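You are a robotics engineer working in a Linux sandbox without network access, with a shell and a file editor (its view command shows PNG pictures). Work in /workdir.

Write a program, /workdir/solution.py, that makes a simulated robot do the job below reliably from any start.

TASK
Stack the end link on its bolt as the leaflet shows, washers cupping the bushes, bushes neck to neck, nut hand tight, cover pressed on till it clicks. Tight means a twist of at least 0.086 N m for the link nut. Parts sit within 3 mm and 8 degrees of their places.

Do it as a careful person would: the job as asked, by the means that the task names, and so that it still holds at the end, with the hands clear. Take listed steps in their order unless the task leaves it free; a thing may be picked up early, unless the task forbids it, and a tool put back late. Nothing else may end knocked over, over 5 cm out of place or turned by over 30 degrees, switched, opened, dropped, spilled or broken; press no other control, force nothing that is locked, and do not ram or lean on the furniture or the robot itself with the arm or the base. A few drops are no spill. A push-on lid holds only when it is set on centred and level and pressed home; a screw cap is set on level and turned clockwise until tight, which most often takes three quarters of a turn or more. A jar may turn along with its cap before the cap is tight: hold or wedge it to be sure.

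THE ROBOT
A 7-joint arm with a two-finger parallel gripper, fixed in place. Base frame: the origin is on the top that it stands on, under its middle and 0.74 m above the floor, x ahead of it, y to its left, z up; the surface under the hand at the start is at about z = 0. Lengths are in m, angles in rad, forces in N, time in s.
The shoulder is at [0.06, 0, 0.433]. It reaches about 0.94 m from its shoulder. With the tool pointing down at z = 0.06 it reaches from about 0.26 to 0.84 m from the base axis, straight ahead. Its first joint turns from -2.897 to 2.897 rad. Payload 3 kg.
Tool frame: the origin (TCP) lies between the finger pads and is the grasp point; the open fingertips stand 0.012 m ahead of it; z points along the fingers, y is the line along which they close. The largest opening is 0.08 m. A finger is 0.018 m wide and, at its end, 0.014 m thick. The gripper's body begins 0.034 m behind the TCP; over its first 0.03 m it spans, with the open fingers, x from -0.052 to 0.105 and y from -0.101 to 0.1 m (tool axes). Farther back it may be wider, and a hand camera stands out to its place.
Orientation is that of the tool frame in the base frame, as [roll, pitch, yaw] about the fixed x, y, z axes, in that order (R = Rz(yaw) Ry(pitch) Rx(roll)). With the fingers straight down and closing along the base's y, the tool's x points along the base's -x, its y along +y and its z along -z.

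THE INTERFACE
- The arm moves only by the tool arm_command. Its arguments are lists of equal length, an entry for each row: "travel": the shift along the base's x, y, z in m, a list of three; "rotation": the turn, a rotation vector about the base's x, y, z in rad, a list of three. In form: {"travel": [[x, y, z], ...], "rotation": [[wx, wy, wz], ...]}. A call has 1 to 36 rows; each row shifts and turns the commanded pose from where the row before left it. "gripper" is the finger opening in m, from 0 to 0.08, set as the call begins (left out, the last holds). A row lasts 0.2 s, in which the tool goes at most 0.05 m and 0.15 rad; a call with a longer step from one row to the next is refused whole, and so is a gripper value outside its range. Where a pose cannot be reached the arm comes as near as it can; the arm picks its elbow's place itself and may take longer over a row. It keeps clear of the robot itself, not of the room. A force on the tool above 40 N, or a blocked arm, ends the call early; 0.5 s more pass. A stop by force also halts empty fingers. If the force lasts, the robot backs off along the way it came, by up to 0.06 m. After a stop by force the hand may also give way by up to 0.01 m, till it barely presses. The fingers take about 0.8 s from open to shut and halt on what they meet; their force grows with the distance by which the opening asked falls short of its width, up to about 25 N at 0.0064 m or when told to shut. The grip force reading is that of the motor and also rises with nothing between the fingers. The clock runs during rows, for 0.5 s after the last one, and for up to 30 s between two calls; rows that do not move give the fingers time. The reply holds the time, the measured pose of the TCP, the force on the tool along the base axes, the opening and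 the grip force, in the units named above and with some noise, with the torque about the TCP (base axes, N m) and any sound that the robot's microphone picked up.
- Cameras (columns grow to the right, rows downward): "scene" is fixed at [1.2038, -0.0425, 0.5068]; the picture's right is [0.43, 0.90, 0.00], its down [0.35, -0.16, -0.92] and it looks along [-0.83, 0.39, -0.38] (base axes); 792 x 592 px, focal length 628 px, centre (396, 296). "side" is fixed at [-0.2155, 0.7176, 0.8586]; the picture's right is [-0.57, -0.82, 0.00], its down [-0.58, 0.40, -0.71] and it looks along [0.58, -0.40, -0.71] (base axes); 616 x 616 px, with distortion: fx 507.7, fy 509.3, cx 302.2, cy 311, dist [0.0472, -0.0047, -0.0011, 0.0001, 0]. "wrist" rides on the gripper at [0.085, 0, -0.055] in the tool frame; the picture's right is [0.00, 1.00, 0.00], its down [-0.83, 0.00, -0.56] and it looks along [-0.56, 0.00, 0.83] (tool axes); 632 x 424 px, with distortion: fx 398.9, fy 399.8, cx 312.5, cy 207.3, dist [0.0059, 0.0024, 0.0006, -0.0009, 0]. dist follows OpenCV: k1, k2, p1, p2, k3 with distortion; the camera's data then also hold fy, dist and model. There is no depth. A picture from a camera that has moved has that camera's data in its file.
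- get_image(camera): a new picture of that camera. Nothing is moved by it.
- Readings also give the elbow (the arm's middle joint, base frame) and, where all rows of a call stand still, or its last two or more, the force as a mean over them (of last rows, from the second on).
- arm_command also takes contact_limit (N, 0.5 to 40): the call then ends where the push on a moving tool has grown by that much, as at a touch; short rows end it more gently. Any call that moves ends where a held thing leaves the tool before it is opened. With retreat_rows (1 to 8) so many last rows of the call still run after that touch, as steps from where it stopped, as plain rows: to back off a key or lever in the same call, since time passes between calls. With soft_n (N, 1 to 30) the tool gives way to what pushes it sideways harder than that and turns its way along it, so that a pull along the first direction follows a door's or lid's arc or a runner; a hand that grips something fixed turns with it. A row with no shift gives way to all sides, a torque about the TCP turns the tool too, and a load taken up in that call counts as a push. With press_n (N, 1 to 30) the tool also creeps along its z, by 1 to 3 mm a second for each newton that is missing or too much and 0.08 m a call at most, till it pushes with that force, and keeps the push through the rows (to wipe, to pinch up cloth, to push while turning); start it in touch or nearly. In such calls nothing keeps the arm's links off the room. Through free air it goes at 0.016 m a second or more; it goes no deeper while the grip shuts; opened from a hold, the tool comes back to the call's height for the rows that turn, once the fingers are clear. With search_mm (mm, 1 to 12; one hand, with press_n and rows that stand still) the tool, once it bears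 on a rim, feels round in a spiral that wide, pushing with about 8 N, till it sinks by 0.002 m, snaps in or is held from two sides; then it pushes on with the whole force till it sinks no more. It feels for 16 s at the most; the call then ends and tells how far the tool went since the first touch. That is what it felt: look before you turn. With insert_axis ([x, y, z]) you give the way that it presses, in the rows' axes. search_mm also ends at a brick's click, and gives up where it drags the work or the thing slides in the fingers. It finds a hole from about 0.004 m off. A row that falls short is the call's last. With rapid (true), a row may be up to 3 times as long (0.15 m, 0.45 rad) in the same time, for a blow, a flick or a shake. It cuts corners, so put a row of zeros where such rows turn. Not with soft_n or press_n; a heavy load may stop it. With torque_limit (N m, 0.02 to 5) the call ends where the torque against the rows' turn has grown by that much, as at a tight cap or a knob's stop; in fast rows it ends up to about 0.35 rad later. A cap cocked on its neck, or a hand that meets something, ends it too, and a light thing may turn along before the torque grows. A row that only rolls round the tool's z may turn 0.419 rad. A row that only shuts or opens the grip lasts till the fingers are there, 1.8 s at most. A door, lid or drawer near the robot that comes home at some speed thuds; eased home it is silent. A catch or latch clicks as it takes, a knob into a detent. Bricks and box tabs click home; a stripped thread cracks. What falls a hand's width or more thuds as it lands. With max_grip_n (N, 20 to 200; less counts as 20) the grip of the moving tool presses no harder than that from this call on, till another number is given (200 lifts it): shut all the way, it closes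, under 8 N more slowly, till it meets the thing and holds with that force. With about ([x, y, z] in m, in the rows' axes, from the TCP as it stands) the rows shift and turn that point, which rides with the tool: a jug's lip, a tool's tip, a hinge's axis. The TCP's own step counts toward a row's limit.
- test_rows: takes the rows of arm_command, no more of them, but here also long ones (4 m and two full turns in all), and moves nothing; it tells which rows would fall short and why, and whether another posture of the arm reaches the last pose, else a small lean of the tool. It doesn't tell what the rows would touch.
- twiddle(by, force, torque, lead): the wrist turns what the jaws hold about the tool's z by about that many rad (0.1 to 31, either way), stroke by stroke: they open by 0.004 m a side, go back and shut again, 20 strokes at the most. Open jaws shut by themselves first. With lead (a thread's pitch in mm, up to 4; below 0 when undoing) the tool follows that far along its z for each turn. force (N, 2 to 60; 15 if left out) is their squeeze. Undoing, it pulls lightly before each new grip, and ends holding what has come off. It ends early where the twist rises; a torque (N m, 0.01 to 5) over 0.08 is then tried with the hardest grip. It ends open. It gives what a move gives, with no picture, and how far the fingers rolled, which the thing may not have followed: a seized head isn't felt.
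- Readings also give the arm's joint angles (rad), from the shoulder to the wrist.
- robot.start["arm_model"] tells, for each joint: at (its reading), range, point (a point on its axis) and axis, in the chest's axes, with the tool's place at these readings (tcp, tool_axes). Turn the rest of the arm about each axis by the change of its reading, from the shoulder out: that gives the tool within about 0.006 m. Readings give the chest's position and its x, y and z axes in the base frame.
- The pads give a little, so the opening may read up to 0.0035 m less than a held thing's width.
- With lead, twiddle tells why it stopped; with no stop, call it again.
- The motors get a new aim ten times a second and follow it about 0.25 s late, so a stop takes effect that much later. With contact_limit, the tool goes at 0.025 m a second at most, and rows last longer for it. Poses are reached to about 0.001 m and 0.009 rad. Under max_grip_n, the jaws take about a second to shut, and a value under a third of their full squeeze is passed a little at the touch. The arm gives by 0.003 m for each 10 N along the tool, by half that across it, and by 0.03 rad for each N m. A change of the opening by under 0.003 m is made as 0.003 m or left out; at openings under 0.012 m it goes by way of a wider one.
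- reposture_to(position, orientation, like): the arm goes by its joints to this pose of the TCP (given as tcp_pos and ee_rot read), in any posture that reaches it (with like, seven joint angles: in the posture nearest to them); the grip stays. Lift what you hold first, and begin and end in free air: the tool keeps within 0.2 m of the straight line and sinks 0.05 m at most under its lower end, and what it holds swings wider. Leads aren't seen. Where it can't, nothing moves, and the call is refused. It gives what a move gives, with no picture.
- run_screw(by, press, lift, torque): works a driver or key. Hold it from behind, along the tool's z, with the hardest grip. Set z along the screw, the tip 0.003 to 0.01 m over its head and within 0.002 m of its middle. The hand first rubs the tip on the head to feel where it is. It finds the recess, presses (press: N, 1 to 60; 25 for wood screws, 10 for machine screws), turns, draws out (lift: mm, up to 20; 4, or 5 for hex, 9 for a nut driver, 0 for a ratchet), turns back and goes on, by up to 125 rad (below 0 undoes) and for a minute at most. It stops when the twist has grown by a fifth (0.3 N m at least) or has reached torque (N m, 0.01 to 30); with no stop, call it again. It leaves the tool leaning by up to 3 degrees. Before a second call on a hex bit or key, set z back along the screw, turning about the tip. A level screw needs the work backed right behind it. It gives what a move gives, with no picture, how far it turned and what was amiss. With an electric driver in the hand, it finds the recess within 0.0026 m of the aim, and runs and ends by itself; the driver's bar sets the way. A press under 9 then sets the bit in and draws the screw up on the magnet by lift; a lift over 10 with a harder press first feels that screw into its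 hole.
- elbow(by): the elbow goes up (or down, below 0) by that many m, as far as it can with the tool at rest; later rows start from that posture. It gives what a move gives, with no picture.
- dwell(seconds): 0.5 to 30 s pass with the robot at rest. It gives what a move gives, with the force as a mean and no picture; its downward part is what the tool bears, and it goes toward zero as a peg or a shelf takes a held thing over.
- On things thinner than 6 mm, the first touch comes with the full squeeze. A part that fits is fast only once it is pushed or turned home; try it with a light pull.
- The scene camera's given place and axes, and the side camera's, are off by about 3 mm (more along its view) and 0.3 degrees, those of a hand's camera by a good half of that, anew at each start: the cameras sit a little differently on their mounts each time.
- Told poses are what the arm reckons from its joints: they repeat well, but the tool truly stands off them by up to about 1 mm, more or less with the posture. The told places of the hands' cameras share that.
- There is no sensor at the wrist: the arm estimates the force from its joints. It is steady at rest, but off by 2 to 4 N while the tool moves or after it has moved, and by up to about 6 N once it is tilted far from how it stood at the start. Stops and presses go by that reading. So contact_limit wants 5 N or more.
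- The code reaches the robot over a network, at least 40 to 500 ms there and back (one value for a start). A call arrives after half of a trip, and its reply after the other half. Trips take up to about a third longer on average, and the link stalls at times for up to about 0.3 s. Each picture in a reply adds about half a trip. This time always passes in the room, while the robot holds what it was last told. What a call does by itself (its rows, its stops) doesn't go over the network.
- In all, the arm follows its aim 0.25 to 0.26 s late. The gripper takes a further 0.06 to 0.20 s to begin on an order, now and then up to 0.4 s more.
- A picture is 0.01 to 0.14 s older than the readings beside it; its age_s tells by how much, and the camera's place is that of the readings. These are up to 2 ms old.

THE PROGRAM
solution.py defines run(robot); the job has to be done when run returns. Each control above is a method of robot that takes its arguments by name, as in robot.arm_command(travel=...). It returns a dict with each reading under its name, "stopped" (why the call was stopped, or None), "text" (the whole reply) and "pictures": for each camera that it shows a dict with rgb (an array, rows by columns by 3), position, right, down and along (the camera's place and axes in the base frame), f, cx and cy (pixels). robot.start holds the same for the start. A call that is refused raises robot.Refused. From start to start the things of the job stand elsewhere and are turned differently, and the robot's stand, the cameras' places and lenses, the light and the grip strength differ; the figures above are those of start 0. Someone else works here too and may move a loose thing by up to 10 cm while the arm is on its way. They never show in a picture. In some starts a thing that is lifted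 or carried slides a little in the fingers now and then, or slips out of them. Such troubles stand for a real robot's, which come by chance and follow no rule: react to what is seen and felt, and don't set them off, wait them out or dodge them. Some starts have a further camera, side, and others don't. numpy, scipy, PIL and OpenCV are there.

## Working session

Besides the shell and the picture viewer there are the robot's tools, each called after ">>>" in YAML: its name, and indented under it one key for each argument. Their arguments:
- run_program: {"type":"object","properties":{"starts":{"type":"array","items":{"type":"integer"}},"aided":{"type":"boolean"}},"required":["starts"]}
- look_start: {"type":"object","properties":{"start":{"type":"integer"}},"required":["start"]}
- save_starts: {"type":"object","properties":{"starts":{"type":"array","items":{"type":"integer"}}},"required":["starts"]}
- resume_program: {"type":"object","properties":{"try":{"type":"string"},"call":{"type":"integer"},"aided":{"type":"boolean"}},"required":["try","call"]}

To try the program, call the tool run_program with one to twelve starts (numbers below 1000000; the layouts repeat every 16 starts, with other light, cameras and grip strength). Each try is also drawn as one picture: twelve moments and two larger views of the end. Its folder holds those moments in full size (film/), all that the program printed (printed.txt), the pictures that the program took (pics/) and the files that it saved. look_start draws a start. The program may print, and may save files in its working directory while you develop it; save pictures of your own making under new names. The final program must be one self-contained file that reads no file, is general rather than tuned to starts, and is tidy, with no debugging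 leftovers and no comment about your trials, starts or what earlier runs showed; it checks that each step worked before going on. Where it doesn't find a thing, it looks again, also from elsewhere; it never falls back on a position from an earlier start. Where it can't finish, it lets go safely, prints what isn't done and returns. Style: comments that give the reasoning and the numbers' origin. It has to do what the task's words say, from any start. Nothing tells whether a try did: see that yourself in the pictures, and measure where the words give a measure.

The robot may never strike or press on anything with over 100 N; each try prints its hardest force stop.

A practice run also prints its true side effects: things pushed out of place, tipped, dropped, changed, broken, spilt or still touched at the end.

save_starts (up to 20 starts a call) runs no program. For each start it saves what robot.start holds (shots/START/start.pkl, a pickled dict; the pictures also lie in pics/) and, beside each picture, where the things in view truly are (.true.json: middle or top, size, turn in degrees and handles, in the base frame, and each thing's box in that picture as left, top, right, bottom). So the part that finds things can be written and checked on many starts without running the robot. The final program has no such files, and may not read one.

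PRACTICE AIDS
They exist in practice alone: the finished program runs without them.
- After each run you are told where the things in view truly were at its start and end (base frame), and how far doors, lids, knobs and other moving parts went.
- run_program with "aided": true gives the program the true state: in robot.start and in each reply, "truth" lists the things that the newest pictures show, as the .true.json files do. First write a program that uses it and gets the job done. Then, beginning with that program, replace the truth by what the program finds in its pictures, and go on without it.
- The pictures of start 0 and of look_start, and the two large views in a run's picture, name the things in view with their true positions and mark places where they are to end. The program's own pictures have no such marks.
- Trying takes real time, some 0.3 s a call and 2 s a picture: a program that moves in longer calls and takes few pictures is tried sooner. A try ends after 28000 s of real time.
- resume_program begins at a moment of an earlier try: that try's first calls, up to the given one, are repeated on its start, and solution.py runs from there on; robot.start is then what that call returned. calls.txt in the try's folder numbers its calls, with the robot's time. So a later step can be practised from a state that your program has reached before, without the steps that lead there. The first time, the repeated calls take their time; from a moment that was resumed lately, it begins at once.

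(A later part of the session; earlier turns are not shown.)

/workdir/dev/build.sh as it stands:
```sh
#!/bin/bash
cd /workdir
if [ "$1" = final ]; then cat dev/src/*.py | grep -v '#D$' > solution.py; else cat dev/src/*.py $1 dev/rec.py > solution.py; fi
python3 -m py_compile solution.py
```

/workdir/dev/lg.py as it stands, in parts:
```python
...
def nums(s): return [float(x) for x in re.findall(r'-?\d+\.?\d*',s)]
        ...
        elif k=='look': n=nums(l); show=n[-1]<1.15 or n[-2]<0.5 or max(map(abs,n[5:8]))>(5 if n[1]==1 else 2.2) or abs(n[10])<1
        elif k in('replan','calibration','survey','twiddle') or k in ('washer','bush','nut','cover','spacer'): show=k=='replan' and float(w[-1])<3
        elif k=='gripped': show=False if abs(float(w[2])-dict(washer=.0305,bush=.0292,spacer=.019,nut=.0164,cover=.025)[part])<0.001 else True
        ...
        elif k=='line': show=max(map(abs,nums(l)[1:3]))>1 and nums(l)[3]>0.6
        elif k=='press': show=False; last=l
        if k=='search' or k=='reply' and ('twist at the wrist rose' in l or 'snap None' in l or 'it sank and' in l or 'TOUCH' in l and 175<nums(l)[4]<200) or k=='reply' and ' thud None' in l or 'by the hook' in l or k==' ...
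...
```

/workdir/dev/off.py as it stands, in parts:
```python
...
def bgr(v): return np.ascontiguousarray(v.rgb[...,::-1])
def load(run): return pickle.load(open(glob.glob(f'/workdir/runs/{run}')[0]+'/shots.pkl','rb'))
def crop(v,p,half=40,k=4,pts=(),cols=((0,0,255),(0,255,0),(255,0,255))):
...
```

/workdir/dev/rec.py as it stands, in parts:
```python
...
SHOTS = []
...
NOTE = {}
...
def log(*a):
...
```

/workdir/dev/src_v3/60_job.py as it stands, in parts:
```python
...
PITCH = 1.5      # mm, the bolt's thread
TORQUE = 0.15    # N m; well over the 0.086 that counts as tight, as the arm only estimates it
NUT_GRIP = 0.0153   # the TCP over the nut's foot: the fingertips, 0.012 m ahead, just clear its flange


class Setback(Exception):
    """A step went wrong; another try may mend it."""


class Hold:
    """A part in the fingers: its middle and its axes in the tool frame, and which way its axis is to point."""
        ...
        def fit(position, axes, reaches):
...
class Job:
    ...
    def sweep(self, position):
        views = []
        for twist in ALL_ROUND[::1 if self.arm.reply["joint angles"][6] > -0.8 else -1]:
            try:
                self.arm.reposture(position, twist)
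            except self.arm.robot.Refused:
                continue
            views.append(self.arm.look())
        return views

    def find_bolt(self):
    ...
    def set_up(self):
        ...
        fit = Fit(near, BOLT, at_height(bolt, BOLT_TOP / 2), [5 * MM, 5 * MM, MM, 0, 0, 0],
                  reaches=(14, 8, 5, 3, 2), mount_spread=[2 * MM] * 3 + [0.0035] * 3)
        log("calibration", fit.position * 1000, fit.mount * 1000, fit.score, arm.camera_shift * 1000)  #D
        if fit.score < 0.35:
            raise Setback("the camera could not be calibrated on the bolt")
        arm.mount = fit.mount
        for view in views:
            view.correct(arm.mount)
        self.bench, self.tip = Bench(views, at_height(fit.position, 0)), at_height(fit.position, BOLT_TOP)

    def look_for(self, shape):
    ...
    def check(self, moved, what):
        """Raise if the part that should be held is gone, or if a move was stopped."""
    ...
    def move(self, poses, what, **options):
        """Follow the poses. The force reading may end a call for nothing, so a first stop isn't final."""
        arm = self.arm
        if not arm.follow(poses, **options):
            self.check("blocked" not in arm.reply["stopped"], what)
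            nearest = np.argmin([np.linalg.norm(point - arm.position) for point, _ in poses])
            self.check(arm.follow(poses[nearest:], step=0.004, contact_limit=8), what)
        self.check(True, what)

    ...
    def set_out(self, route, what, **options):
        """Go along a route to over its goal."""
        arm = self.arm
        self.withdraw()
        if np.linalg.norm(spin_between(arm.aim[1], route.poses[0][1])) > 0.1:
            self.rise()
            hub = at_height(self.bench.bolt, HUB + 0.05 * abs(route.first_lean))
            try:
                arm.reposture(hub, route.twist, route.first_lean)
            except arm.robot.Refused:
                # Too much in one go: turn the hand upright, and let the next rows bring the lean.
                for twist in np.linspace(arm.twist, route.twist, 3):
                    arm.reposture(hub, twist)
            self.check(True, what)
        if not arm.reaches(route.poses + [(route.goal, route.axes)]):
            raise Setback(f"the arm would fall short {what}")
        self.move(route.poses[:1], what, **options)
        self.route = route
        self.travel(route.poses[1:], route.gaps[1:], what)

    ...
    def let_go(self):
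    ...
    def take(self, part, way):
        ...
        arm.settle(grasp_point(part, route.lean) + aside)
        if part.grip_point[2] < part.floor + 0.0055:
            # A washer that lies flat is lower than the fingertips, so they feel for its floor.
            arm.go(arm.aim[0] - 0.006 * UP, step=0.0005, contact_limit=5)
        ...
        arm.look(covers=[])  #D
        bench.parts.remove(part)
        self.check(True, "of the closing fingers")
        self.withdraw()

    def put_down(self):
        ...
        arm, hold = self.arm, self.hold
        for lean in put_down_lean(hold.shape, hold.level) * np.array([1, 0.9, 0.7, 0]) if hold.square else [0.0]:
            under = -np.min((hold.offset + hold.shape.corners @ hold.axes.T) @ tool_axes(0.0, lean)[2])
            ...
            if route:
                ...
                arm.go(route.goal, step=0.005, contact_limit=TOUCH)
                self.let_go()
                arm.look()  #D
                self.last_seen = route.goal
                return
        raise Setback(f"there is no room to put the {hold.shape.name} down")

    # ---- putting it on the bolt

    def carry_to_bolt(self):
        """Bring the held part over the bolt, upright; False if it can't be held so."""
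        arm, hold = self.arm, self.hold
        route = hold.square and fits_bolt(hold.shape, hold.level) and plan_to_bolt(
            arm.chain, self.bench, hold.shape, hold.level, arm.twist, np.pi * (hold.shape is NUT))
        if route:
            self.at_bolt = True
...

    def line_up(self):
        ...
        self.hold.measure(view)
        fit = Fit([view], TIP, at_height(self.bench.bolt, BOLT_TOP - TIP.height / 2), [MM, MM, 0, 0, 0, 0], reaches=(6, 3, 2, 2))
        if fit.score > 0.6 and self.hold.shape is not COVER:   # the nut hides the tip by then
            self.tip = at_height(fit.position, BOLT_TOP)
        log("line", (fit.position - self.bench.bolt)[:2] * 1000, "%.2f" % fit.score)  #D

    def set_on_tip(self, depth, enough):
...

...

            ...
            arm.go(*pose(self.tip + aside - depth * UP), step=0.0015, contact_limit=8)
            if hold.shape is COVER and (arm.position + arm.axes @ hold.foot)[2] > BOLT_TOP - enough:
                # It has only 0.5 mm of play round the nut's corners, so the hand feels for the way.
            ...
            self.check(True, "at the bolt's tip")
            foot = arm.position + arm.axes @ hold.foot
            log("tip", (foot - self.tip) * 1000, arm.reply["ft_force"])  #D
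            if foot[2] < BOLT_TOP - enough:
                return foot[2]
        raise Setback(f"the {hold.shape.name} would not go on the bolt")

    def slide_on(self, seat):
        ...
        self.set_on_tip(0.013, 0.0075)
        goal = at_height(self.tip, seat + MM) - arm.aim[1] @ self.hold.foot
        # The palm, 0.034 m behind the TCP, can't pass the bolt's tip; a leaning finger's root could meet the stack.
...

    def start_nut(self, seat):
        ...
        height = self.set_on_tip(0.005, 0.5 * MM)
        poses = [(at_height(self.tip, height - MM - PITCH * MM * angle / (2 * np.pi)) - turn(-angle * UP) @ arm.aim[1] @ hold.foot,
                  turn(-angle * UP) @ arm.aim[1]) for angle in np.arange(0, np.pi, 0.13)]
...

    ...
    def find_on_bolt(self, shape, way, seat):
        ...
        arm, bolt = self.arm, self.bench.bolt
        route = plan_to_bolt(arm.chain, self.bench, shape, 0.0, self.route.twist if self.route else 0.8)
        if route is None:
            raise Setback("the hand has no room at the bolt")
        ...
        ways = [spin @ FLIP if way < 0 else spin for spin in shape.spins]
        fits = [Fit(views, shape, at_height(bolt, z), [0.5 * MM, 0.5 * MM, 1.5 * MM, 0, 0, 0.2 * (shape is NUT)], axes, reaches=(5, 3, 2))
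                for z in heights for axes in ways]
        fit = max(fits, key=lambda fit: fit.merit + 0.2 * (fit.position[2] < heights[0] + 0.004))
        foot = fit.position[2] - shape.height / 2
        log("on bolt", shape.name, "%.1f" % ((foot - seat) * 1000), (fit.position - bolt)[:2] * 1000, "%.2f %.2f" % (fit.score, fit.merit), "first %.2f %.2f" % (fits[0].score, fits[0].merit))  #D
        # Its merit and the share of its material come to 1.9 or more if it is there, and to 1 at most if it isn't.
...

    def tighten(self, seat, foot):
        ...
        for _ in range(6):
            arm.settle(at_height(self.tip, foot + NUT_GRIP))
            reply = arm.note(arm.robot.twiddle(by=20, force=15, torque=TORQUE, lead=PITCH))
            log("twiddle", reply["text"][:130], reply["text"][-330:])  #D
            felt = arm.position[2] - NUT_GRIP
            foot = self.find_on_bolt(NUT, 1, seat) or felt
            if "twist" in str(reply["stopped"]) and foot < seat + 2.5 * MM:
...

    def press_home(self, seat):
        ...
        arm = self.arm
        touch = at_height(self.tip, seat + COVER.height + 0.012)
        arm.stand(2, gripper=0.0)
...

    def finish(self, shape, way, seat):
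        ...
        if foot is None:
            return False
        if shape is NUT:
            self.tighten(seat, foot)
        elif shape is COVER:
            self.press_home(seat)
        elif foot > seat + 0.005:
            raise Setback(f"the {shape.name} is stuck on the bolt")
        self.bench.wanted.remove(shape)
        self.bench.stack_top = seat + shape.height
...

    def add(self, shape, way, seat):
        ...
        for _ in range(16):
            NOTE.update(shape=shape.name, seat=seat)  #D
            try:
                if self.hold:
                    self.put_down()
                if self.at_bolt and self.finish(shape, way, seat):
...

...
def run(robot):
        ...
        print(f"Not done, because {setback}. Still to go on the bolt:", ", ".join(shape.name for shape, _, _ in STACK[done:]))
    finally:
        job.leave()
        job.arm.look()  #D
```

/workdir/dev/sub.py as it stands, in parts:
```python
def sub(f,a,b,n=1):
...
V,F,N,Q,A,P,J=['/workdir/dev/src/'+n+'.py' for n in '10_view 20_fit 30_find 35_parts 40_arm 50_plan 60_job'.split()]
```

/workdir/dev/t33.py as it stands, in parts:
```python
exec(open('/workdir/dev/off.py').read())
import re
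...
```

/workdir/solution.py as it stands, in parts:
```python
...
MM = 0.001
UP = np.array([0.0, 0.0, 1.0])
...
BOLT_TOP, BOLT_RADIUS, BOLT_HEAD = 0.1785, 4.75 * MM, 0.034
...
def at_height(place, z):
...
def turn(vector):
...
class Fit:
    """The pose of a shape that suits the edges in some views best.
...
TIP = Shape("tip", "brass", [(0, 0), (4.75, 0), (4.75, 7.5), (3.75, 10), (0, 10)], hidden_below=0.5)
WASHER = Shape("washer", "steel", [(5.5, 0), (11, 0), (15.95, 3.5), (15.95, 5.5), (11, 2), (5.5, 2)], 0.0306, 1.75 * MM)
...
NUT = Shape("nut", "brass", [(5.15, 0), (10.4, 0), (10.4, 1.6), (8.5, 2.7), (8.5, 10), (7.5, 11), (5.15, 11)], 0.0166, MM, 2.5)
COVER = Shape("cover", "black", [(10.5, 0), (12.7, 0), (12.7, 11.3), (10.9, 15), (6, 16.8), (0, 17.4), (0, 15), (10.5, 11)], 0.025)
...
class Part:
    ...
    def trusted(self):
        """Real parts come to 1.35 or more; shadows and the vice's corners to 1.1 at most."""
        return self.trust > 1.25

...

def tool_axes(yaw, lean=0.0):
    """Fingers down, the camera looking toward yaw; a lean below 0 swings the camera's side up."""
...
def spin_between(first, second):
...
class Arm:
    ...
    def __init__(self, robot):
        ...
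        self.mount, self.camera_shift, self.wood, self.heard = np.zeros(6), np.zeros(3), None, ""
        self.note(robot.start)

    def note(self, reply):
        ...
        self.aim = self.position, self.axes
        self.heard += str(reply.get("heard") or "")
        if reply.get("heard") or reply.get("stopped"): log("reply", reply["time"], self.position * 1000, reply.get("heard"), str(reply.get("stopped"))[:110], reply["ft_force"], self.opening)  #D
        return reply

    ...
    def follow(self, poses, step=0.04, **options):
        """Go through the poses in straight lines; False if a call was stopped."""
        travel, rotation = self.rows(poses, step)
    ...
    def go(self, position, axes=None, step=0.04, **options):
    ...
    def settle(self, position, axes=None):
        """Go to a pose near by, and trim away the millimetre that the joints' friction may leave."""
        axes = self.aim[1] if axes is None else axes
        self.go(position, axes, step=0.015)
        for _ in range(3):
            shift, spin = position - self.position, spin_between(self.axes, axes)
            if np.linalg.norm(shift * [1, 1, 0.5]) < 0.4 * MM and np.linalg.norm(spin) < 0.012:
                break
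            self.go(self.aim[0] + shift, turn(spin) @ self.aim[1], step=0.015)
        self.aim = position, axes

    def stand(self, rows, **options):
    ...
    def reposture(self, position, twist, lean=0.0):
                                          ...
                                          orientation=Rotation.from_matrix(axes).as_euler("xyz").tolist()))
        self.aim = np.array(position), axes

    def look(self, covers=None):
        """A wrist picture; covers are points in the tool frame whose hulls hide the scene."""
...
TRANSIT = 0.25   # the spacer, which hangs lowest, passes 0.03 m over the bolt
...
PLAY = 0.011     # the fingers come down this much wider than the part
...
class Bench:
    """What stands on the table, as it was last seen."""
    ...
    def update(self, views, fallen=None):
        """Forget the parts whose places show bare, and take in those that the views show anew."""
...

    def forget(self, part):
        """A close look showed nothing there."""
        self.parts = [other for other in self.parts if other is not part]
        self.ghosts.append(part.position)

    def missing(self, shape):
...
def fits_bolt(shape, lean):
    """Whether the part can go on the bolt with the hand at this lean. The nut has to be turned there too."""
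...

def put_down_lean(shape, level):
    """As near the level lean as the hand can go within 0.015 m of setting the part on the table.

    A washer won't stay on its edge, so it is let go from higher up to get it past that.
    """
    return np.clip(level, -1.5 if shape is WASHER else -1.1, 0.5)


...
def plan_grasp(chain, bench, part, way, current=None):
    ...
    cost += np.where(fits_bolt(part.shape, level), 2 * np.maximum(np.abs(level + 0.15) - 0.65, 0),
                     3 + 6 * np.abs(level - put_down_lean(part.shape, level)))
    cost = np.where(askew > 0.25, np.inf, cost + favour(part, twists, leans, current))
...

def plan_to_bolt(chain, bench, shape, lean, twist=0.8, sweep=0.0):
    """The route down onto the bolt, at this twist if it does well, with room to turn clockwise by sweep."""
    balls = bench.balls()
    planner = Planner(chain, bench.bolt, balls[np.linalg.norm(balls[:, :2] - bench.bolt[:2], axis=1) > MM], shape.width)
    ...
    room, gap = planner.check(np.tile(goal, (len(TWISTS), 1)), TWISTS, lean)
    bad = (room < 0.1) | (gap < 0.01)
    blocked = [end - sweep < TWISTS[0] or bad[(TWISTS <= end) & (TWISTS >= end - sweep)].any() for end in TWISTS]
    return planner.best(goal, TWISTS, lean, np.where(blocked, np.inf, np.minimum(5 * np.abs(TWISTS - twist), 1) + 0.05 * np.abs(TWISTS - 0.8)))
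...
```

```bash
cd /workdir; grep -n "" runs/016_start127/calls.txt | sed -n '1,3p;1150,1200p' | cut -c1-120 | head -40; sed -n 330,343p runs/016_start127/log.txt | cut -c1-700 | sed -E 's/chest position.*1\.0\]\]//; s/  */ /g'
```

```text
1:1 2.7 s reposture_to
2:2 2.8 s get_image
3:3 4.8 s reposture_to
1150:1150 2115.4 s get_image
1151:1151 2116.4 s arm_command
1152:1152 2117.2 s arm_command
1153:1153 2118.0 s arm_command
1154:1154 2119.3 s reposture_to
1155:1155 2119.3 s get_image
1156:1156 2120.7 s reposture_to
1157:1157 2120.8 s get_image
1158:1158 2122.2 s reposture_to
1159:1159 2122.3 s get_image
1160:1160 2123.8 s reposture_to
1161:1161 2123.9 s get_image
1162:1162 2125.6 s reposture_to
1163:1163 2125.7 s get_image
1164:1164 2127.6 s reposture_to
1165:1165 2127.7 s get_image
1166:1166 2129.9 s reposture_to
1167:1167 2130.0 s get_image
1168:1168 2132.6 s reposture_to
1169:1169 2132.7 s get_image
1170:1170 2134.1 s reposture_to
1171:1171 2134.2 s get_image
1172:1172 2135.6 s reposture_to
1173:1173 2135.6 s get_image
1174:1174 2137.2 s reposture_to
1175:1175 2137.3 s get_image
1176:1176 2139.0 s reposture_to
1177:1177 2139.1 s get_image
1178:1178 2140.8 s reposture_to
1179:1179 2140.9 s get_image
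1180:1180 2142.8 s reposture_to
1181:1181 2142.9 s get_image
1182:1182 2154.5 s reposture_to
1183:1183 2154.6 s get_image
1184:1184 2155.8 s reposture_to
1185:1185 2155.9 s get_image
1186:1186 2157.7 s reposture_to
[183] on bolt nut 3.2 [-0.402 -0.039] 0.95 2.42 first 0.38 0.30
[183] reply 2053.1 [290.9 453.5 180. ] None stopped in row 3: the force on the tool passed its limit at 57 N (the readings are from after the stop); the c [1.4, 0.5, 1.1] 0.0191
[183] reply 2056.9 [290.8 453.5 180. ] None the arm was blocked (arm near the robot's body); the commanded pose is now the measured one [1.9, 0.2, -1.5] 0.0314
[183] twiddle time: 2056.9 | tcp_pos: [0.2908, 0.4535, 0.18] | ee_rot: [-3.141, 0.0, 1.339] | ft_force: [1.9, 0.2, -1.5] | torque: [0.13, 0.21, 0.13] | op 44, 1.398, 1.136, 2.073] | elbow: [-0.1139, 0.2568, 0.5359] | | stops so far: 40, the hardest at 60 N | stopped: the arm was blocked (arm near the robot's body); the commanded pose is now the measured one | fingers rolled: 0.0 | strokes: 0
[183] reply 2064.0 [292.9 446.9 178. ] None stopped in row 1: the force on the tool changed by as much as was asked; the commanded pose now lies on the ro [-1.3, 1.5, 1.1] 0.0315
[185] on bolt nut 3.4 [-0.403 0.022] 0.69 1.90 first 0.31 0.37
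[185] reply 2067.9 [290.9 450.8 148.3] None stopped in row 3: the force on the tool passed its limit at 40 N (the readings are from after the stop); the c [0.3, 0.2, 2.1] 0.0301
[185] reply 2097.2 [290.9 450.8 148.3] None the arm has no room for the strokes [-0.1, 0.4, 0.8] 0.0298
[185] twiddle time: 2097.2 | tcp_pos: [0.2909, 0.4508, 0.1483] | ee_rot: [-3.138, -0.002, 1.333] | ft_force: [-0.1, 0.4, 0.8] | torque: [0.08, 0.09, 0.2 rip_force: 20.8 | joint angles: [2.349, 1.098, -1.192, 2.236, 1.388, 1.004, 2.068] | elbow: [-0.0929, 0.2641, 0.5499] | | stops so far: 41, the hardest at 60 N | fingers rolled: 0.0 | strokes: 3 | stopped: the arm has no room for the strokes
[185] reply 2104.5 [290.7 450.5 152.2] None stopped in row 1: the force on the tool changed by as much as was asked; the commanded pose now lies on the ro [1.0, 0.8, -4.3] 0.0295
[187] on bolt nut -0.2 [0.007 0.01 ] 0.10 0.10 first 0.07 0.07
[187] SETBACK the nut would not get tight 2106.3
[187] reply 2113.5 [290.7 450.4 152.1] None stopped in row 1: the force on the tool changed by as much as was asked; the commanded pose now lies on the ro [1.0, 0.0, -1.4] 0.0295
[189] on bolt nut -0.3 [0.018 0.012] 0.17 0.17 first 0.11 0.11
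```

```bash
cd /workdir; cat > /tmp/p.py <<'E'
exec(open('/workdir/dev/sub.py').read())
# ---- arm
sub(J,'''class Setback(Exception):
    """A step went wrong; another try may mend it."""


''','')
sub(A,'''def tool_axes(''','''class Setback(Exception):
    """A step went wrong; another try may mend it."""


def tool_axes(''')
sub(A,'''        self.note(robot.start)
''','''        self.knocks = 0   # the stops at the robot's own force limit
        self.note(robot.start)
''')
sub(A,'''        self.heard += str(reply.get("heard") or "")
''','''        self.heard += str(reply.get("heard") or "")
        self.knocks += "passed its limit" in str(reply.get("stopped"))
''')
sub(A,'''        """Go through the poses in straight lines; False if a call was stopped."""''','''        """Go through the poses in straight lines; False if a call was stopped or the arm fell short."""''')
sub(A,'''                return False
        self.aim = poses[-1]
        return True
''','''                return False
        # Under a load it stands off by 0.3 mm for each N.
        if np.linalg.norm(self.position - poses[-1][0]) > 0.005 + 0.4 * MM * np.linalg.norm(self.reply["ft_force"]):
            log("SHORT", self.position * 1000, poses[-1][0] * 1000, self.reply["joint angles"])  #D
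            return False
        self.aim = poses[-1]
        return True
''')
sub(A,'''        self.go(position, axes, step=0.015)
        for _ in range(3):
            shift, spin = position - self.position, spin_between(self.axes, axes)
            if np.linalg.norm(shift * [1, 1, 0.5]) < 0.4 * MM and np.linalg.norm(spin) < 0.012:
                break
            self.go(self.aim[0] + shift, turn(spin) @ self.aim[1], step=0.015)
        self.aim = position, axes
''','''        self.go(position, axes, step=0.005, contact_limit=8)
        for _ in range(3):
            shift, spin = position - self.position, spin_between(self.axes, axes)
            if np.linalg.norm(shift * [1, 1, 0.5]) < 0.4 * MM and np.linalg.norm(spin) < 0.012:
                break
            self.go(self.aim[0] + shift, turn(spin) @ self.aim[1], step=0.005, contact_limit=8)
        if np.linalg.norm(position - self.position) > 0.003:
            raise Setback("the hand met something on its way")
        self.aim = position, axes
''')
sub(A,'''        self.aim = np.array(position), axes

    def look''','''        if np.linalg.norm(position - self.position) > 0.01:
            raise Setback("the arm was stopped while it turned the hand")
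        self.aim = np.array(position), axes

    def look''')
# ---- parts
sub(Q,'''        """Real parts come to 1.35 or more; shadows and the vice's corners to 1.1 at most."""
        return self.trust > 1.25''','''        """From afar, real parts come to 1.35 or more; shadows and the vice's corners to 1.1 at most."""
        return self.inspected or self.trust > 1.25''')
# ---- plan
sub(P,'''    """As near the level lean as the hand can go within 0.015 m of setting the part on the table.

    A washer won't stay on its edge, so it is let go from higher up to get it past that.
    """
    return np.clip(level, -1.5 if shape is WASHER else -1.1, 0.5)
''','''    """The lean to let a part go at, so that it comes to stand as near the right way up as may be.

    Up to -1.1 the hand gets within 0.015 m of the table. It leans farther, and so lets go from up to
    0.04 m, only for a part that would else be over 0.5 rad aslant and might tip back.
    """
    return np.clip(level, np.clip(level + 0.5, -1.5, -1.1), 0.5)
''')
sub(P,'def put_down_lean(shape, level):','def put_down_lean(level):')
sub(P,'put_down_lean(part.shape, level)','put_down_lean(level)')
sub(J,'put_down_lean(hold.shape, hold.level)','put_down_lean(hold.level)')
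sub(P,'''def plan_to_bolt(chain, bench, shape, lean, twist=0.8, sweep=0.0):
    """The route down onto the bolt, at this twist if it does well, with room to turn clockwise by sweep."""
''','''def plan_to_bolt(chain, bench, shape, lean, twist):
    """The route down onto the bolt, at this twist if it does well; the nut needs room for half a turn clockwise."""
''')
sub(P,'''    bad = (room < 0.1) | (gap < 0.01)
''','''    bad, sweep = (room < 0.1) | (gap < 0.01), np.pi * (shape is NUT)
''')
# ---- job
sub(J,'''        self.bench, self.tip = Bench(views, at_height(fit.position, 0)), at_height(fit.position, BOLT_TOP)
''','''        self.bench, self.tip = Bench(views, at_height(fit.position, 0)), fit.position + BOLT_TOP / 2 * UP

    def on_bolt(self, z):
        """The point of the bolt's axis at this true height; the arm's own heights are off by up to 1 mm."""
        return self.tip + (z - BOLT_TOP) * UP

    def height(self, point):
        """The true height of a point near the bolt."""
        return point[2] - self.tip[2] + BOLT_TOP
''')
sub(J,'''            self.check("blocked" not in arm.reply["stopped"], what)
''','''            self.check("force" in str(arm.reply["stopped"]) and "limit" not in arm.reply["stopped"], what)
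''')
sub(J,'''        """Follow the poses. The force reading may end a call for nothing, so a first stop isn't final."""''','''        """Follow the poses. The force reading may feign a light touch, so a first one isn't final."""''')
sub(J,'''        if np.linalg.norm(spin_between(arm.aim[1], route.poses[0][1])) > 0.1:
''','''        if np.linalg.norm(spin_between(arm.aim[1], route.poses[0][1])) > 0.1 or abs(arm.reply["joint angles"][2]) > 0.4:
''')
sub(J,'''        route = hold.square and fits_bolt(hold.shape, hold.level) and plan_to_bolt(
            arm.chain, self.bench, hold.shape, hold.level, arm.twist, np.pi * (hold.shape is NUT))
''','''        route = hold.square and fits_bolt(hold.shape, hold.level) and plan_to_bolt(arm.chain, self.bench, hold.shape, hold.level, arm.twist)
''')
sub(J,'''        fit = Fit([view], TIP, at_height(self.bench.bolt, BOLT_TOP - TIP.height / 2), [MM, MM, 0, 0, 0, 0], reaches=(6, 3, 2, 2))
''','''        fit = Fit([view], TIP, at_height(self.bench.bolt, self.tip[2] - TIP.height / 2), [MM, MM, 0, 0, 0, 0], reaches=(6, 3, 2, 2))
''')
sub(J,'''            self.tip = at_height(fit.position, BOLT_TOP)
''','''            self.tip = at_height(fit.position, self.tip[2])
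''')
sub(J,'''(arm.position + arm.axes @ hold.foot)[2] > BOLT_TOP - enough:''','''self.height(arm.position + arm.axes @ hold.foot) > BOLT_TOP - enough:''')
sub(J,'''            foot = arm.position + arm.axes @ hold.foot
            log("tip", (foot - self.tip) * 1000, arm.reply["ft_force"])  #D
            if foot[2] < BOLT_TOP - enough:
                return foot[2]
''','''            foot = self.height(arm.position + arm.axes @ hold.foot)
            log("tip", (arm.position + arm.axes @ hold.foot - self.tip) * 1000, arm.reply["ft_force"])  #D
            if foot < BOLT_TOP - enough:
                return foot
''')
sub(J,'at_height(self.tip, seat + MM)','self.on_bolt(seat + MM)')
sub(J,'at_height(self.tip, height - MM - PITCH * MM * angle / (2 * np.pi))','self.on_bolt(height - MM - PITCH * MM * angle / (2 * np.pi))')
sub(J,'''        self.let_go()
        self.route = None
        self.move([(at_height(arm.aim[0], TRANSIT), arm.aim[1])], "over the bolt", step=0.02)
''','''        self.let_go()
        self.leave_nut()

    def leave_nut(self):
        """Straight up with open fingers; the hand has turned away from the route that it came by."""
        arm, self.route = self.arm, None
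        arm.stand(2, gripper=2 * NUT.radius + PLAY)
        self.move([(at_height(arm.aim[0], TRANSIT), arm.aim[1])], "going up from the nut", step=0.005, contact_limit=15)
''')
sub(J,'''        route = plan_to_bolt(arm.chain, self.bench, shape, 0.0, self.route.twist if self.route else 0.8)
''','''        route = plan_to_bolt(arm.chain, self.bench, shape, 0.0, NUT_TWIST if shape is NUT else arm.twist)
''')
sub(J,'''        fits = [Fit(views, shape, at_height(bolt, z), [0.5''','''        fits = [Fit(views, shape, self.on_bolt(z), [0.5''')
sub(J,'''(fit.position[2] < heights[0] + 0.004))
        foot = fit.position[2] - shape.height / 2
''','''(self.height(fit.position) < heights[0] + 0.004))
        foot = self.height(fit.position) - shape.height / 2
''')
sub(J,'''            arm.settle(at_height(self.tip, foot + NUT_GRIP))
''','''            arm.stand(2, gripper=2 * NUT.radius + PLAY)
            arm.settle(self.on_bolt(foot + NUT_GRIP))
''')
sub(J,'''            log("twiddle", reply["text"][:130], reply["text"][-330:])  #D
            felt = arm.position[2] - NUT_GRIP
''','''            log("twiddle", arm.position * 1000, reply["joint angles"], reply["text"][reply["text"].find("fingers rolled"):], reply["torque"], arm.opening)  #D
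            felt = self.height(arm.position) - NUT_GRIP
            self.leave_nut()
''')
sub(J,'touch = at_height(self.tip, seat + COVER.height + 0.012)','touch = self.on_bolt(seat + COVER.height + 0.012)')
sub(J,'''NUT_GRIP = 0.0153 ''','''NUT_TWIST = 2.2  # from here, strokes of half a turn keep the last joint off its limit
NUT_GRIP = 0.0153 ''')
sub(J,'''        bench.parts.remove(part)
        self.check(True, "of the closing fingers")
''','''        bench.forget(part, ghost=arm.opening < MM)
        self.check(True, "of the closing fingers")
''')
sub(P,'''    def forget(self, part):
        """A close look showed nothing there."""
        self.parts = [other for other in self.parts if other is not part]
        self.ghosts.append(part.position)
''','''    def forget(self, part, ghost=True):
        """It has been taken, or it is a ghost: a place where only a clear sight of a part will count from now on."""
        self.parts = [other for other in self.parts if other is not part]
        self.ghosts += [part.position] * ghost
''')
sub(J,'''            NOTE.update(shape=shape.name, seat=seat)  #D
''','''            NOTE.update(shape=shape.name, seat=seat)  #D
            if self.arm.knocks > 3:
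                raise Setback("the hand keeps running into something")
''')
E
python3 /tmp/p.py; sed -i 's/bench.forget(part, ghost=arm.opening < MM)/bench.forget(part, ghost=bool(arm.opening < MM))/' dev/src/60_job.py
python3 - <<'E'
s=open('/workdir/dev/rec.py').read()
s=s.replace("""    return v
NOTE""","""    if len(SHOTS) % 40 == 0: _dump()
    if self.reply['time'] > TIME_CAP[0] and not LEAVING: LEAVING.append(1); raise TimeUp()
    return v
TIME_CAP, LEAVING = [globals().get('CAP', 1900)], []
class TimeUp(Exception): pass
def _dump():
    k = (len(SHOTS) - 1) // 40
    pickle.dump(SHOTS[40 * k:], open('shots%03d.pkl' % k, 'wb'))
    if len(SHOTS) % 40 == 0: SHOTS[40 * k:] = [None] * 40
NOTE""")
s=s.replace("""    finally:
        pickle.dump(SHOTS, open('shots.pkl', 'wb'))""","""    except TimeUp:
        print('time cap')
    finally:
        if len(SHOTS) % 40: _dump()""")
open('/workdir/dev/rec.py','w').write(s)
s=open('/workdir/dev/off.py').read()
s=s.replace("def load(run): return pickle.load(open(glob.glob(f'/workdir/runs/{run}')[0]+'/shots.pkl','rb'))","def load(run): return [s for f in sorted(glob.glob(glob.glob(f'/workdir/runs/{run}')[0]+'/shots*.pkl')) for s in pickle.load(open(f,'rb'))]")
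open('/workdir/dev/off.py','w').write(s)
E
grep -n "plan_to_bolt\|put_down_lean" dev/*.py | head; dev/build.sh; python3 -m pyflakes solution.py 2>&1 | head; cat dev/t21.py
```

```text
dev/t16.py:29:            q=plan_to_bolt(chain,B,shape,r.lean,r.twist,3.2*(shape is NUT))
python3.13: No module named pyflakes
exec(open('/workdir/dev/t16.py').read().split("if __name__")[0])
rng=np.random.default_rng(int(sys.argv[1]))
_any=plan_any_grasp; used=[0]
def plan_any_grasp(*a): used[0]=1; return _any(*a)
def lying(shape,ax): return swing(UP,ax)
res={}
for st,B in benches():
  if st>47: break
  for kind in ('sheet','board','plate','onplate','jaw'):
    shape=[BUSH,BUSH,SPACER,WASHER,NUT,COVER][rng.integers(6)]
    side=rng.random()<(0 if shape is WASHER else 1 if shape is SPACER else .6)
    floor=0
    if kind=='sheet':
        s,e,back=B.sheets[rng.integers(len(B.sheets))]; p=s+(e-s)*rng.random(); n=-back
    else:
        mid,ax,half={'board':(B.board[0],B.board[1],BOARD_HALF),'plate':(B.bolt,B.vice_axes,[.06,.032]),'onplate':(B.bolt,B.vice_axes,[.033,.024]),'jaw':(B.bolt,B.vice_axes,[.06,.032])}[kind]
        k=0 if kind=='onplate' else 1 if kind=='jaw' else rng.integers(2); sg=rng.choice([-1,1]); n=ax[:,k]*sg
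        p=mid+n*half[k]+ax[:,1-k]*rng.uniform(-1,1)*half[1-k]*(.5 if kind=='jaw' else 1); floor=.01*(kind=='onplate')
    axes=swing(UP,turn(rng.normal()*.3*UP)@np.cross(n,UP)*rng.choice([-1,1])) if side else (np.eye(3) if rng.random()<.5 else FLIP)
    c=shape.corners@axes.T
    pos=at_height(p+n*(-(c@n).min()+.001),floor-c[:,2].min())
    P=Part(shape,pos,axes); P.score,P.merit,P.inspected=1,2,True
    keep=B.parts; B.parts=[q for q in keep if np.linalg.norm(q.position-pos)>.04 and rng.random()<.6]+[P]; B.stack_top=rng.uniform(.034,.17)
    used[0]=0; t=time.time(); r=plan_grasp(chain,B,P,1 if shape is not SPACER else 0); B.parts=keep
    o='NONE' if r is None else 'any' if used[0] else 'ok'
    res.setdefault(kind,[]).append(o)
    if o!='ok': print(st,kind,shape.name,'side' if side else 'face',pos,'r %.2f'%np.linalg.norm((pos-SHOULDER)[:2]),'bolt %.3f'%np.linalg.norm((pos-B.bolt)[:2]),o,r and '%.1f/%.1f/%d'%(r.twist,r.lean,r.gap*1000),'%.0fs'%(time.time()-t),flush=True)
print({k:{o:v.count(o) for o in set(v)} for k,v in res.items()})
```

```bash
cd /workdir; sed -i 's/q=plan_to_bolt(chain,B,shape,r.lean,r.twist,3.2\*(shape is NUT))/q=plan_to_bolt(chain,B,shape,r.lean,r.twist)/' dev/t16.py; python3 - <<'E'
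s=open('/workdir/dev/lg.py').read()
s=s.replace("k in('replan','calibration','survey','twiddle')","k in('replan','calibration','survey')")
s=s.replace("        elif k=='press'","        elif k=='twiddle': show=abs(nums(l)[7])>0.5 or 'stopped' in l and 'twist' not in l\n        elif k=='press'")
open('/workdir/dev/lg.py','w').write(s)
E
```

```text
(no output)
```

>>> run_program:
  starts: [118,126,127,128,129,131,132,133,134,142]

```text
start 118: the program ran to its end; ended at 1168 s after 532 calls; force stops 0; side effects: none; picture: runs/017_start118/film.png
truly, at the start (base frame, m): cup washer middle [0.669, -0.102, 0.033], turned 153.0 degrees; link bush middle [0.424, -0.343, 0.01], turned 155.0 degrees; link bush middle [0.318, -0.184, 0.01], turned -153.0 degrees; cup washer middle [0.64, -0.159, 0.029], turned 153.0 degrees; link spacer middle [0.253, -0.339, 0.025], turned 37.0 degrees; cup washer middle [0.56, -0.118, 0.033], turned 153.0 degrees; link bush middle [0.504, -0.3, 0.01], turned 63.0 degrees; link bush middle [0.277, -0.275, 0.01], turned -149.0 degrees; cup washer middle [0.589, -0.061, 0.029], turned 153.0 degrees; link nut middle [0.179, -0.243, 0.006], turned 154.0 degrees; nut cover middle [0.316, -0.356, 0.009], turned 180.0 degrees
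truly, at the end (base frame, m): cup washer middle [0.449, -0.24, 0.129], turned 121.0 degrees; link bush middle [0.449, -0.24, 0.137], turned 163.0 degrees; link bush middle [0.45, -0.24, 0.064], turned -141.0 degrees; cup washer middle [0.449, -0.24, 0.073], turned 151.0 degrees; link spacer middle [0.45, -0.241, 0.101], turned 55.0 degrees; cup washer middle [0.449, -0.24, 0.037], turned 168.0 degrees; link bush middle [0.45, -0.24, 0.046], turned 62.0 degrees; link bush middle [0.451, -0.24, 0.156], turned -122.0 degrees; cup washer middle [0.45, -0.24, 0.165], turned 127.0 degrees; link nut middle [0.45, -0.24, 0.173], turned -138.0 degrees; nut cover middle [0.45, -0.24, 0.178], turned -157.0 degrees; leaflet middle [0.557, -0.514, 0.133], turned -178.0 degrees; washer board middle [0.614, -0.11, 0.018], turned 153.0 degrees
Done: the link is stacked, the nut is tight and the cover has clicked.

start 126: the program ran to its end; ended at 905 s after 542 calls; force stops 0; side effects: none; picture: runs/017_start126/film.png
truly, at the start (base frame, m): cup washer middle [0.054, 0.318, 0.033], turned -3.0 degrees; link bush middle [0.505, 0.352, 0.01], turned -49.0 degrees; link bush middle [0.644, 0.297, 0.01], turned -3.0 degrees; cup washer middle [0.058, 0.382, 0.029], turned -3.0 degrees; link spacer middle [0.331, 0.236, 0.025], turned -93.0 degrees; cup washer middle [0.148, 0.377, 0.033], turned -3.0 degrees; link bush middle [0.747, 0.305, 0.01], turned 79.0 degrees; link bush middle [0.412, 0.356, 0.01], turned -13.0 degrees; cup washer middle [0.144, 0.313, 0.029], turned -3.0 degrees; link nut middle [0.606, 0.398, 0.006], turned -8.0 degrees; nut cover middle [0.321, 0.397, 0.009], turned 171.0 degrees
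truly, at the end (base frame, m): cup washer middle [0.054, 0.318, 0.033], turned -3.0 degrees; link bush middle [0.35, 0.29, 0.046], turned -47.0 degrees; link bush middle [0.644, 0.297, 0.01], turned -3.0 degrees; cup washer middle [0.058, 0.382, 0.029], turned -3.0 degrees; link spacer middle [0.331, 0.236, 0.025], turned -93.0 degrees; cup washer middle [0.35, 0.29, 0.037], turned 73.0 degrees; link bush middle [0.747, 0.305, 0.01], turned 79.0 degrees; link bush middle [0.35, 0.29, 0.065], turned -24.0 degrees; cup washer middle [0.351, 0.29, 0.073], turned -33.0 degrees; link nut middle [0.606, 0.398, 0.006], turned -8.0 degrees; nut cover middle [0.321, 0.397, 0.009], turned 171.0 degrees; washer board middle [0.101, 0.348, 0.018], turned -3.0 degrees; leaflet middle [0.149, 0.572, 0.133], turned 5.0 degrees
Not done, because no spacer is where one was seen. Still to go on the bolt: spacer, washer, bush, bush, washer, nut, cover

start 127: the program ran to its end; ended at 1011 s after 536 calls; force stops 0; side effects: none; picture: runs/017_start127/film.png
truly, at the start (base frame, m): 
truly, at the end (base frame, m): cup washer middle [0.29, 0.45, 0.129], turned -106.0 degrees; link bush middle [0.29, 0.45, 0.137], turned -171.0 degrees; link bush middle [0.29, 0.45, 0.156], turned -50.0 degrees; cup washer middle [0.29, 0.45, 0.165], turned -106.0 degrees; link spacer middle [0.29, 0.45, 0.101], turned -25.0 degrees; cup washer middle [0.29, 0.45, 0.037], turned -100.0 degrees; link bush middle [0.29, 0.45, 0.045], turned 17.0 degrees; link bush middle [0.29, 0.45, 0.064], turned -66.0 degrees; cup washer middle [0.29, 0.45, 0.073], turned -104.0 degrees; link nut middle [0.29, 0.45, 0.173], turned -75.0 degrees; nut cover middle [0.29,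 0.45, 0.178], turned 29.0 degrees; washer board middle [0.248, 0.648, 0.018], turned -94.0 degrees; leaflet middle [0.584, 0.611, 0.133], turned -84.0 degrees
Done: the link is stacked, the nut is tight and the cover has clicked.

start 128: the program ran to its end; ended at 1227 s after 558 calls; force stops 0; side effects: none; picture: runs/017_start128/film.png
truly, at the start (base frame, m): cup washer middle [0.214, 0.247, 0.033], turned -14.0 degrees; link bush middle [0.602, 0.425, 0.01], turned -1.0 degrees; link bush middle [0.686, 0.137, 0.01], turned -20.0 degrees; cup washer middle [0.23, 0.309, 0.029], turned -14.0 degrees; link spacer middle [0.67, 0.314, 0.025], turned -134.0 degrees; cup washer middle [0.317, 0.287, 0.033], turned -14.0 degrees; link bush middle [0.449, 0.402, 0.01], turned 142.0 degrees; link bush middle [0.656, 0.269, 0.01], turned 4.0 degrees; cup washer middle [0.301, 0.225, 0.029], turned -14.0 degrees; link nut middle [0.527, 0.138, 0.006], turned -154.0 degrees; nut cover middle [0.721, 0.371, 0.009], turned -50.0 degrees
truly, at the end (base frame, m): cup washer middle [0.45, 0.29, 0.129], turned -35.0 degrees; link bush middle [0.45, 0.29, 0.137], turned 1.0 degrees; link bush middle [0.45, 0.29, 0.156], turned 6.0 degrees; cup washer middle [0.45, 0.29, 0.165], turned -39.0 degrees; link spacer middle [0.45, 0.289, 0.101], turned -124.0 degrees; cup washer middle [0.449, 0.29, 0.037], turned 20.0 degrees; link bush middle [0.45, 0.291, 0.045], turned 132.0 degrees; link bush middle [0.45, 0.29, 0.064], turned 21.0 degrees; cup washer middle [0.45, 0.291, 0.073], turned -35.0 degrees; link nut middle [0.45, 0.29, 0.173], turned -175.0 degrees; nut cover middle [0.45, 0.29, 0.178], turned -48.0 degrees; leaflet middle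 [0.343, 0.54, 0.133], turned -1.0 degrees; washer board middle [0.266, 0.267, 0.018], turned -14.0 degrees
Done: the link is stacked, the nut is tight and the cover has clicked.

start 129: the program ran to its end; ended at 1191 s after 572 calls; force stops 0; side effects: none; picture: runs/017_start129/film.png
truly, at the start (base frame, m): 
truly, at the end (base frame, m): cup washer middle [0.559, 0.148, 0.129], turned 170.0 degrees; link bush middle [0.559, 0.148, 0.045], turned 9.0 degrees; link bush middle [0.559, 0.149, 0.156], turned -116.0 degrees; cup washer middle [0.558, 0.149, 0.073], turned 170.0 degrees; link spacer middle [0.558, 0.149, 0.101], turned 89.0 degrees; cup washer middle [0.559, 0.149, 0.037], turned 136.0 degrees; link bush middle [0.559, 0.149, 0.137], turned -14.0 degrees; link bush middle [0.558, 0.148, 0.064], turned -99.0 degrees; cup washer middle [0.559, 0.149, 0.165], turned 164.0 degrees; link nut middle [0.559, 0.148, 0.173], turned 91.0 degrees; nut cover middle [0.559, 0.148, 0.178], turned -109.0 degrees; leaflet middle [0.857, 0.061, 0.133], turned -136.0 degrees; washer board middle [0.566, 0.383, 0.018], turned -174.0 degrees
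Done: the link is stacked, the nut is tight and the cover has clicked.

start 131: the program ran to its end; ended at 1422 s after 741 calls; force stops 0; side effects: el bush1 on the floor; picture: runs/017_start131/film.png
truly, at the start (base frame, m): cup washer middle [0.168, -0.39, 0.033], turned -19.0 degrees; link bush middle [0.361, -0.415, 0.01], turned 10.0 degrees; link bush middle [0.782, -0.36, 0.01], turned -13.0 degrees; cup washer middle [0.189, -0.329, 0.029], turned -19.0 degrees; link spacer middle [0.665, -0.206, 0.025], turned -94.0 degrees; cup washer middle [0.274, -0.359, 0.033], turned -19.0 degrees; link bush middle [0.604, -0.179, 0.01], turned 62.0 degrees; link bush middle [0.625, -0.28, 0.01], turned 3.0 degrees; cup washer middle [0.253, -0.419, 0.029], turned -19.0 degrees; link nut middle [0.716, -0.151, 0.006], turned -25.0 degrees; nut cover middle [0.541, -0.312, 0.009], turned -63.0 degrees; leaflet middle [0.387, 0.029, 0.133], turned 0.0 degrees
truly, at the end (base frame, m): cup washer middle [0.5, -0.26, 0.128], turned 32.0 degrees; link bush middle [-0.765, -0.613, -0.73], turned 104.0 degrees; link bush middle [0.5, -0.26, 0.137], turned 114.0 degrees; cup washer middle [0.189, -0.329, 0.029], turned -19.0 degrees; link spacer middle [0.5, -0.26, 0.101], turned -105.0 degrees; cup washer middle [0.5, -0.26, 0.037], turned 15.0 degrees; link bush middle [0.5, -0.26, 0.045], turned 45.0 degrees; link bush middle [0.5, -0.26, 0.064], turned 4.0 degrees; cup washer middle [0.5, -0.26, 0.073], turned 64.0 degrees; link nut middle [0.716, -0.151, 0.006], turned -25.0 degrees; nut cover middle [0.541, -0.312, 0.009], turned -63.0 degrees; leaflet middle [0.387, 0.029, 0.133], turned 0.0 degrees; washer board middle [0.221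, -0.374, 0.018], turned -19.0 degrees
Not done, because no bush was found. Still to go on the bolt: bush, washer, nut, cover

start 132: the program ran to its end; ended at 1050 s after 532 calls; force stops 0; side effects: none; picture: runs/017_start132/film.png
truly, at the start (base frame, m): cup washer middle [0.816, 0.328, 0.033], turned -160.0 degrees; link bush middle [0.631, 0.111, 0.01], turned 78.0 degrees; link bush middle [0.39, -0.026, 0.01], turned -152.0 degrees; cup washer middle [0.838, 0.267, 0.029], turned -160.0 degrees; link spacer middle [0.392, 0.047, 0.025], turned -140.0 degrees; cup washer middle [0.754, 0.237, 0.033], turned -160.0 degrees; link bush middle [0.597, 0.261, 0.01], turned 21.0 degrees; link bush middle [0.469, 0.048, 0.01], turned -165.0 degrees; cup washer middle [0.732, 0.297, 0.029], turned -160.0 degrees; link nut middle [0.525, -0.101, 0.006], turned 37.0 degrees; nut cover middle [0.449, 0.199, 0.009], turned -178.0 degrees
truly, at the end (base frame, m): cup washer middle [0.559, 0.149, 0.129], turned -173.0 degrees; link bush middle [0.558, 0.148, 0.045], turned 83.0 degrees; link bush middle [0.559, 0.148, 0.156], turned -130.0 degrees; cup washer middle [0.559, 0.148, 0.165], turned -163.0 degrees; link spacer middle [0.558, 0.149, 0.101], turned -133.0 degrees; cup washer middle [0.558, 0.149, 0.037], turned -173.0 degrees; link bush middle [0.559, 0.149, 0.137], turned 12.0 degrees; link bush middle [0.558, 0.148, 0.064], turned -154.0 degrees; cup washer middle [0.559, 0.148, 0.073], turned -165.0 degrees; link nut middle [0.559, 0.148, 0.173], turned 31.0 degrees; nut cover middle [0.559, 0.148, 0.178], turned 171.0 degrees; leaflet middle [0.847, 0.012, 0.133], turned -131.0 degrees; washer board middle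 [0.785, 0.282, 0.018], turned -160.0 degrees
Done: the link is stacked, the nut is tight and the cover has clicked.

start 133: the program ran to its end; ended at 1131 s after 528 calls; force stops 0; side effects: none; picture: runs/017_start133/film.png
truly, at the start (base frame, m): cup washer middle [0.22, 0.296, 0.033], turned -28.0 degrees; link bush middle [0.477, 0.133, 0.01], turned 127.0 degrees; link bush middle [0.698, 0.192, 0.01], turned 14.0 degrees; cup washer middle [0.249, 0.352, 0.029], turned -28.0 degrees; link spacer middle [0.593, 0.152, 0.025], turned 84.0 degrees; cup washer middle [0.329, 0.311, 0.033], turned -28.0 degrees; link bush middle [0.508, 0.19, 0.01], turned 72.0 degrees; link bush middle [0.626, 0.338, 0.01], turned -19.0 degrees; cup washer middle [0.299, 0.254, 0.029], turned -28.0 degrees; link nut middle [0.656, 0.467, 0.006], turned -32.0 degrees; nut cover middle [0.807, 0.168, 0.009], turned 116.0 degrees
truly, at the end (base frame, m): cup washer middle [0.499, 0.24, 0.129], turned -66.0 degrees; link bush middle [0.5, 0.24, 0.137], turned 138.0 degrees; link bush middle [0.5, 0.24, 0.156], turned 25.0 degrees; cup washer middle [0.5, 0.24, 0.165], turned -62.0 degrees; link spacer middle [0.5, 0.239, 0.101], turned 94.0 degrees; cup washer middle [0.5, 0.24, 0.037], turned -45.0 degrees; link bush middle [0.5, 0.24, 0.045], turned 90.0 degrees; link bush middle [0.5, 0.24, 0.064], turned -22.0 degrees; cup washer middle [0.5, 0.24, 0.073], turned -64.0 degrees; link nut middle [0.5, 0.24, 0.173], turned -68.0 degrees; nut cover middle [0.5, 0.24, 0.178], turned 131.0 degrees; leaflet middle [0.329, 0.51, 0.133], turned 1.0 degrees; washer board middle [0.274, 0.303, 0.018], turned -28.0 degrees
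Done: the link is stacked, the nut is tight and the cover has clicked.

start 134: the program ran to its end; ended at 981 s after 523 calls; force stops 0; side effects: none; picture: runs/017_start134/film.png
truly, at the start (base frame, m): cup washer middle [0.669, -0.102, 0.033], turned 153.0 degrees; link bush middle [0.424, -0.343, 0.01], turned 155.0 degrees; link bush middle [0.318, -0.184, 0.01], turned -153.0 degrees; cup washer middle [0.64, -0.159, 0.029], turned 153.0 degrees; link spacer middle [0.254, -0.339, 0.025], turned 37.0 degrees; cup washer middle [0.56, -0.118, 0.033], turned 153.0 degrees; link bush middle [0.504, -0.3, 0.01], turned 63.0 degrees; link bush middle [0.278, -0.275, 0.01], turned -149.0 degrees; cup washer middle [0.589, -0.061, 0.029], turned 153.0 degrees; link nut middle [0.179, -0.242, 0.006], turned 154.0 degrees; nut cover middle [0.316, -0.356, 0.009], turned 180.0 degrees
truly, at the end (base frame, m): cup washer middle [0.45, -0.24, 0.129], turned 128.0 degrees; link bush middle [0.45, -0.24, 0.137], turned 171.0 degrees; link bush middle [0.45, -0.24, 0.064], turned -144.0 degrees; cup washer middle [0.451, -0.24, 0.073], turned 139.0 degrees; link spacer middle [0.45, -0.24, 0.101], turned 60.0 degrees; cup washer middle [0.451, -0.24, 0.037], turned 161.0 degrees; link bush middle [0.45, -0.24, 0.046], turned 56.0 degrees; link bush middle [0.451, -0.24, 0.156], turned -126.0 degrees; cup washer middle [0.45, -0.239, 0.165], turned 130.0 degrees; link nut middle [0.45, -0.24, 0.173], turned 172.0 degrees; nut cover middle [0.45, -0.24, 0.178], turned -158.0 degrees; leaflet middle [0.557, -0.514, 0.133], turned -178.0 degrees; washer board middle [0.614, -0.11, 0.018], turned 153.0 degrees
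Done: the link is stacked, the nut is tight and the cover has clicked.

start 142: the program ran to its end; ended at 1273 s after 555 calls; force stops 0; side effects: none; picture: runs/017_start142/film.png
truly, at the start (base frame, m): cup washer middle [0.054, 0.318, 0.033], turned -3.0 degrees; link bush middle [0.505, 0.352, 0.01], turned -49.0 degrees; link bush middle [0.644, 0.297, 0.01], turned -3.0 degrees; cup washer middle [0.058, 0.382, 0.029], turned -3.0 degrees; link spacer middle [0.331, 0.236, 0.025], turned -93.0 degrees; cup washer middle [0.148, 0.377, 0.033], turned -3.0 degrees; link bush middle [0.747, 0.305, 0.01], turned 79.0 degrees; link bush middle [0.412, 0.356, 0.01], turned -13.0 degrees; cup washer middle [0.144, 0.313, 0.029], turned -3.0 degrees; link nut middle [0.606, 0.398, 0.006], turned -8.0 degrees; nut cover middle [0.321, 0.397, 0.009], turned 171.0 degrees; leaflet middle [0.149, 0.572, 0.133], turned 5.0 degrees; washer board middle [0.101, 0.348, 0.018], turned -3.0 degrees
truly, at the end (base frame, m): cup washer middle [0.351, 0.29, 0.129], turned -49.0 degrees; link bush middle [0.35, 0.29, 0.045], turned -48.0 degrees; link bush middle [0.351, 0.29, 0.156], turned 16.0 degrees; cup washer middle [0.35, 0.29, 0.165], turned -49.0 degrees; link spacer middle [0.35, 0.29, 0.101], turned -89.0 degrees; cup washer middle [0.35, 0.29, 0.037], turned -37.0 degrees; link bush middle [0.35, 0.29, 0.137], turned 101.0 degrees; link bush middle [0.35, 0.289, 0.064], turned -19.0 degrees; cup washer middle [0.35, 0.29, 0.073], turned -32.0 degrees; link nut middle [0.35, 0.29, 0.173], turned 58.0 degrees; nut cover middle [0.35, 0.29, 0.178], turned 161.0 degrees; washer board middle [0.101, 0.348, 0.018], turned -3.0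 degrees; leaflet middle [0.149, 0.572, 0.133], turned 5.0 degrees
Done: the link is stacked, the nut is tight and the cover has clicked.
```

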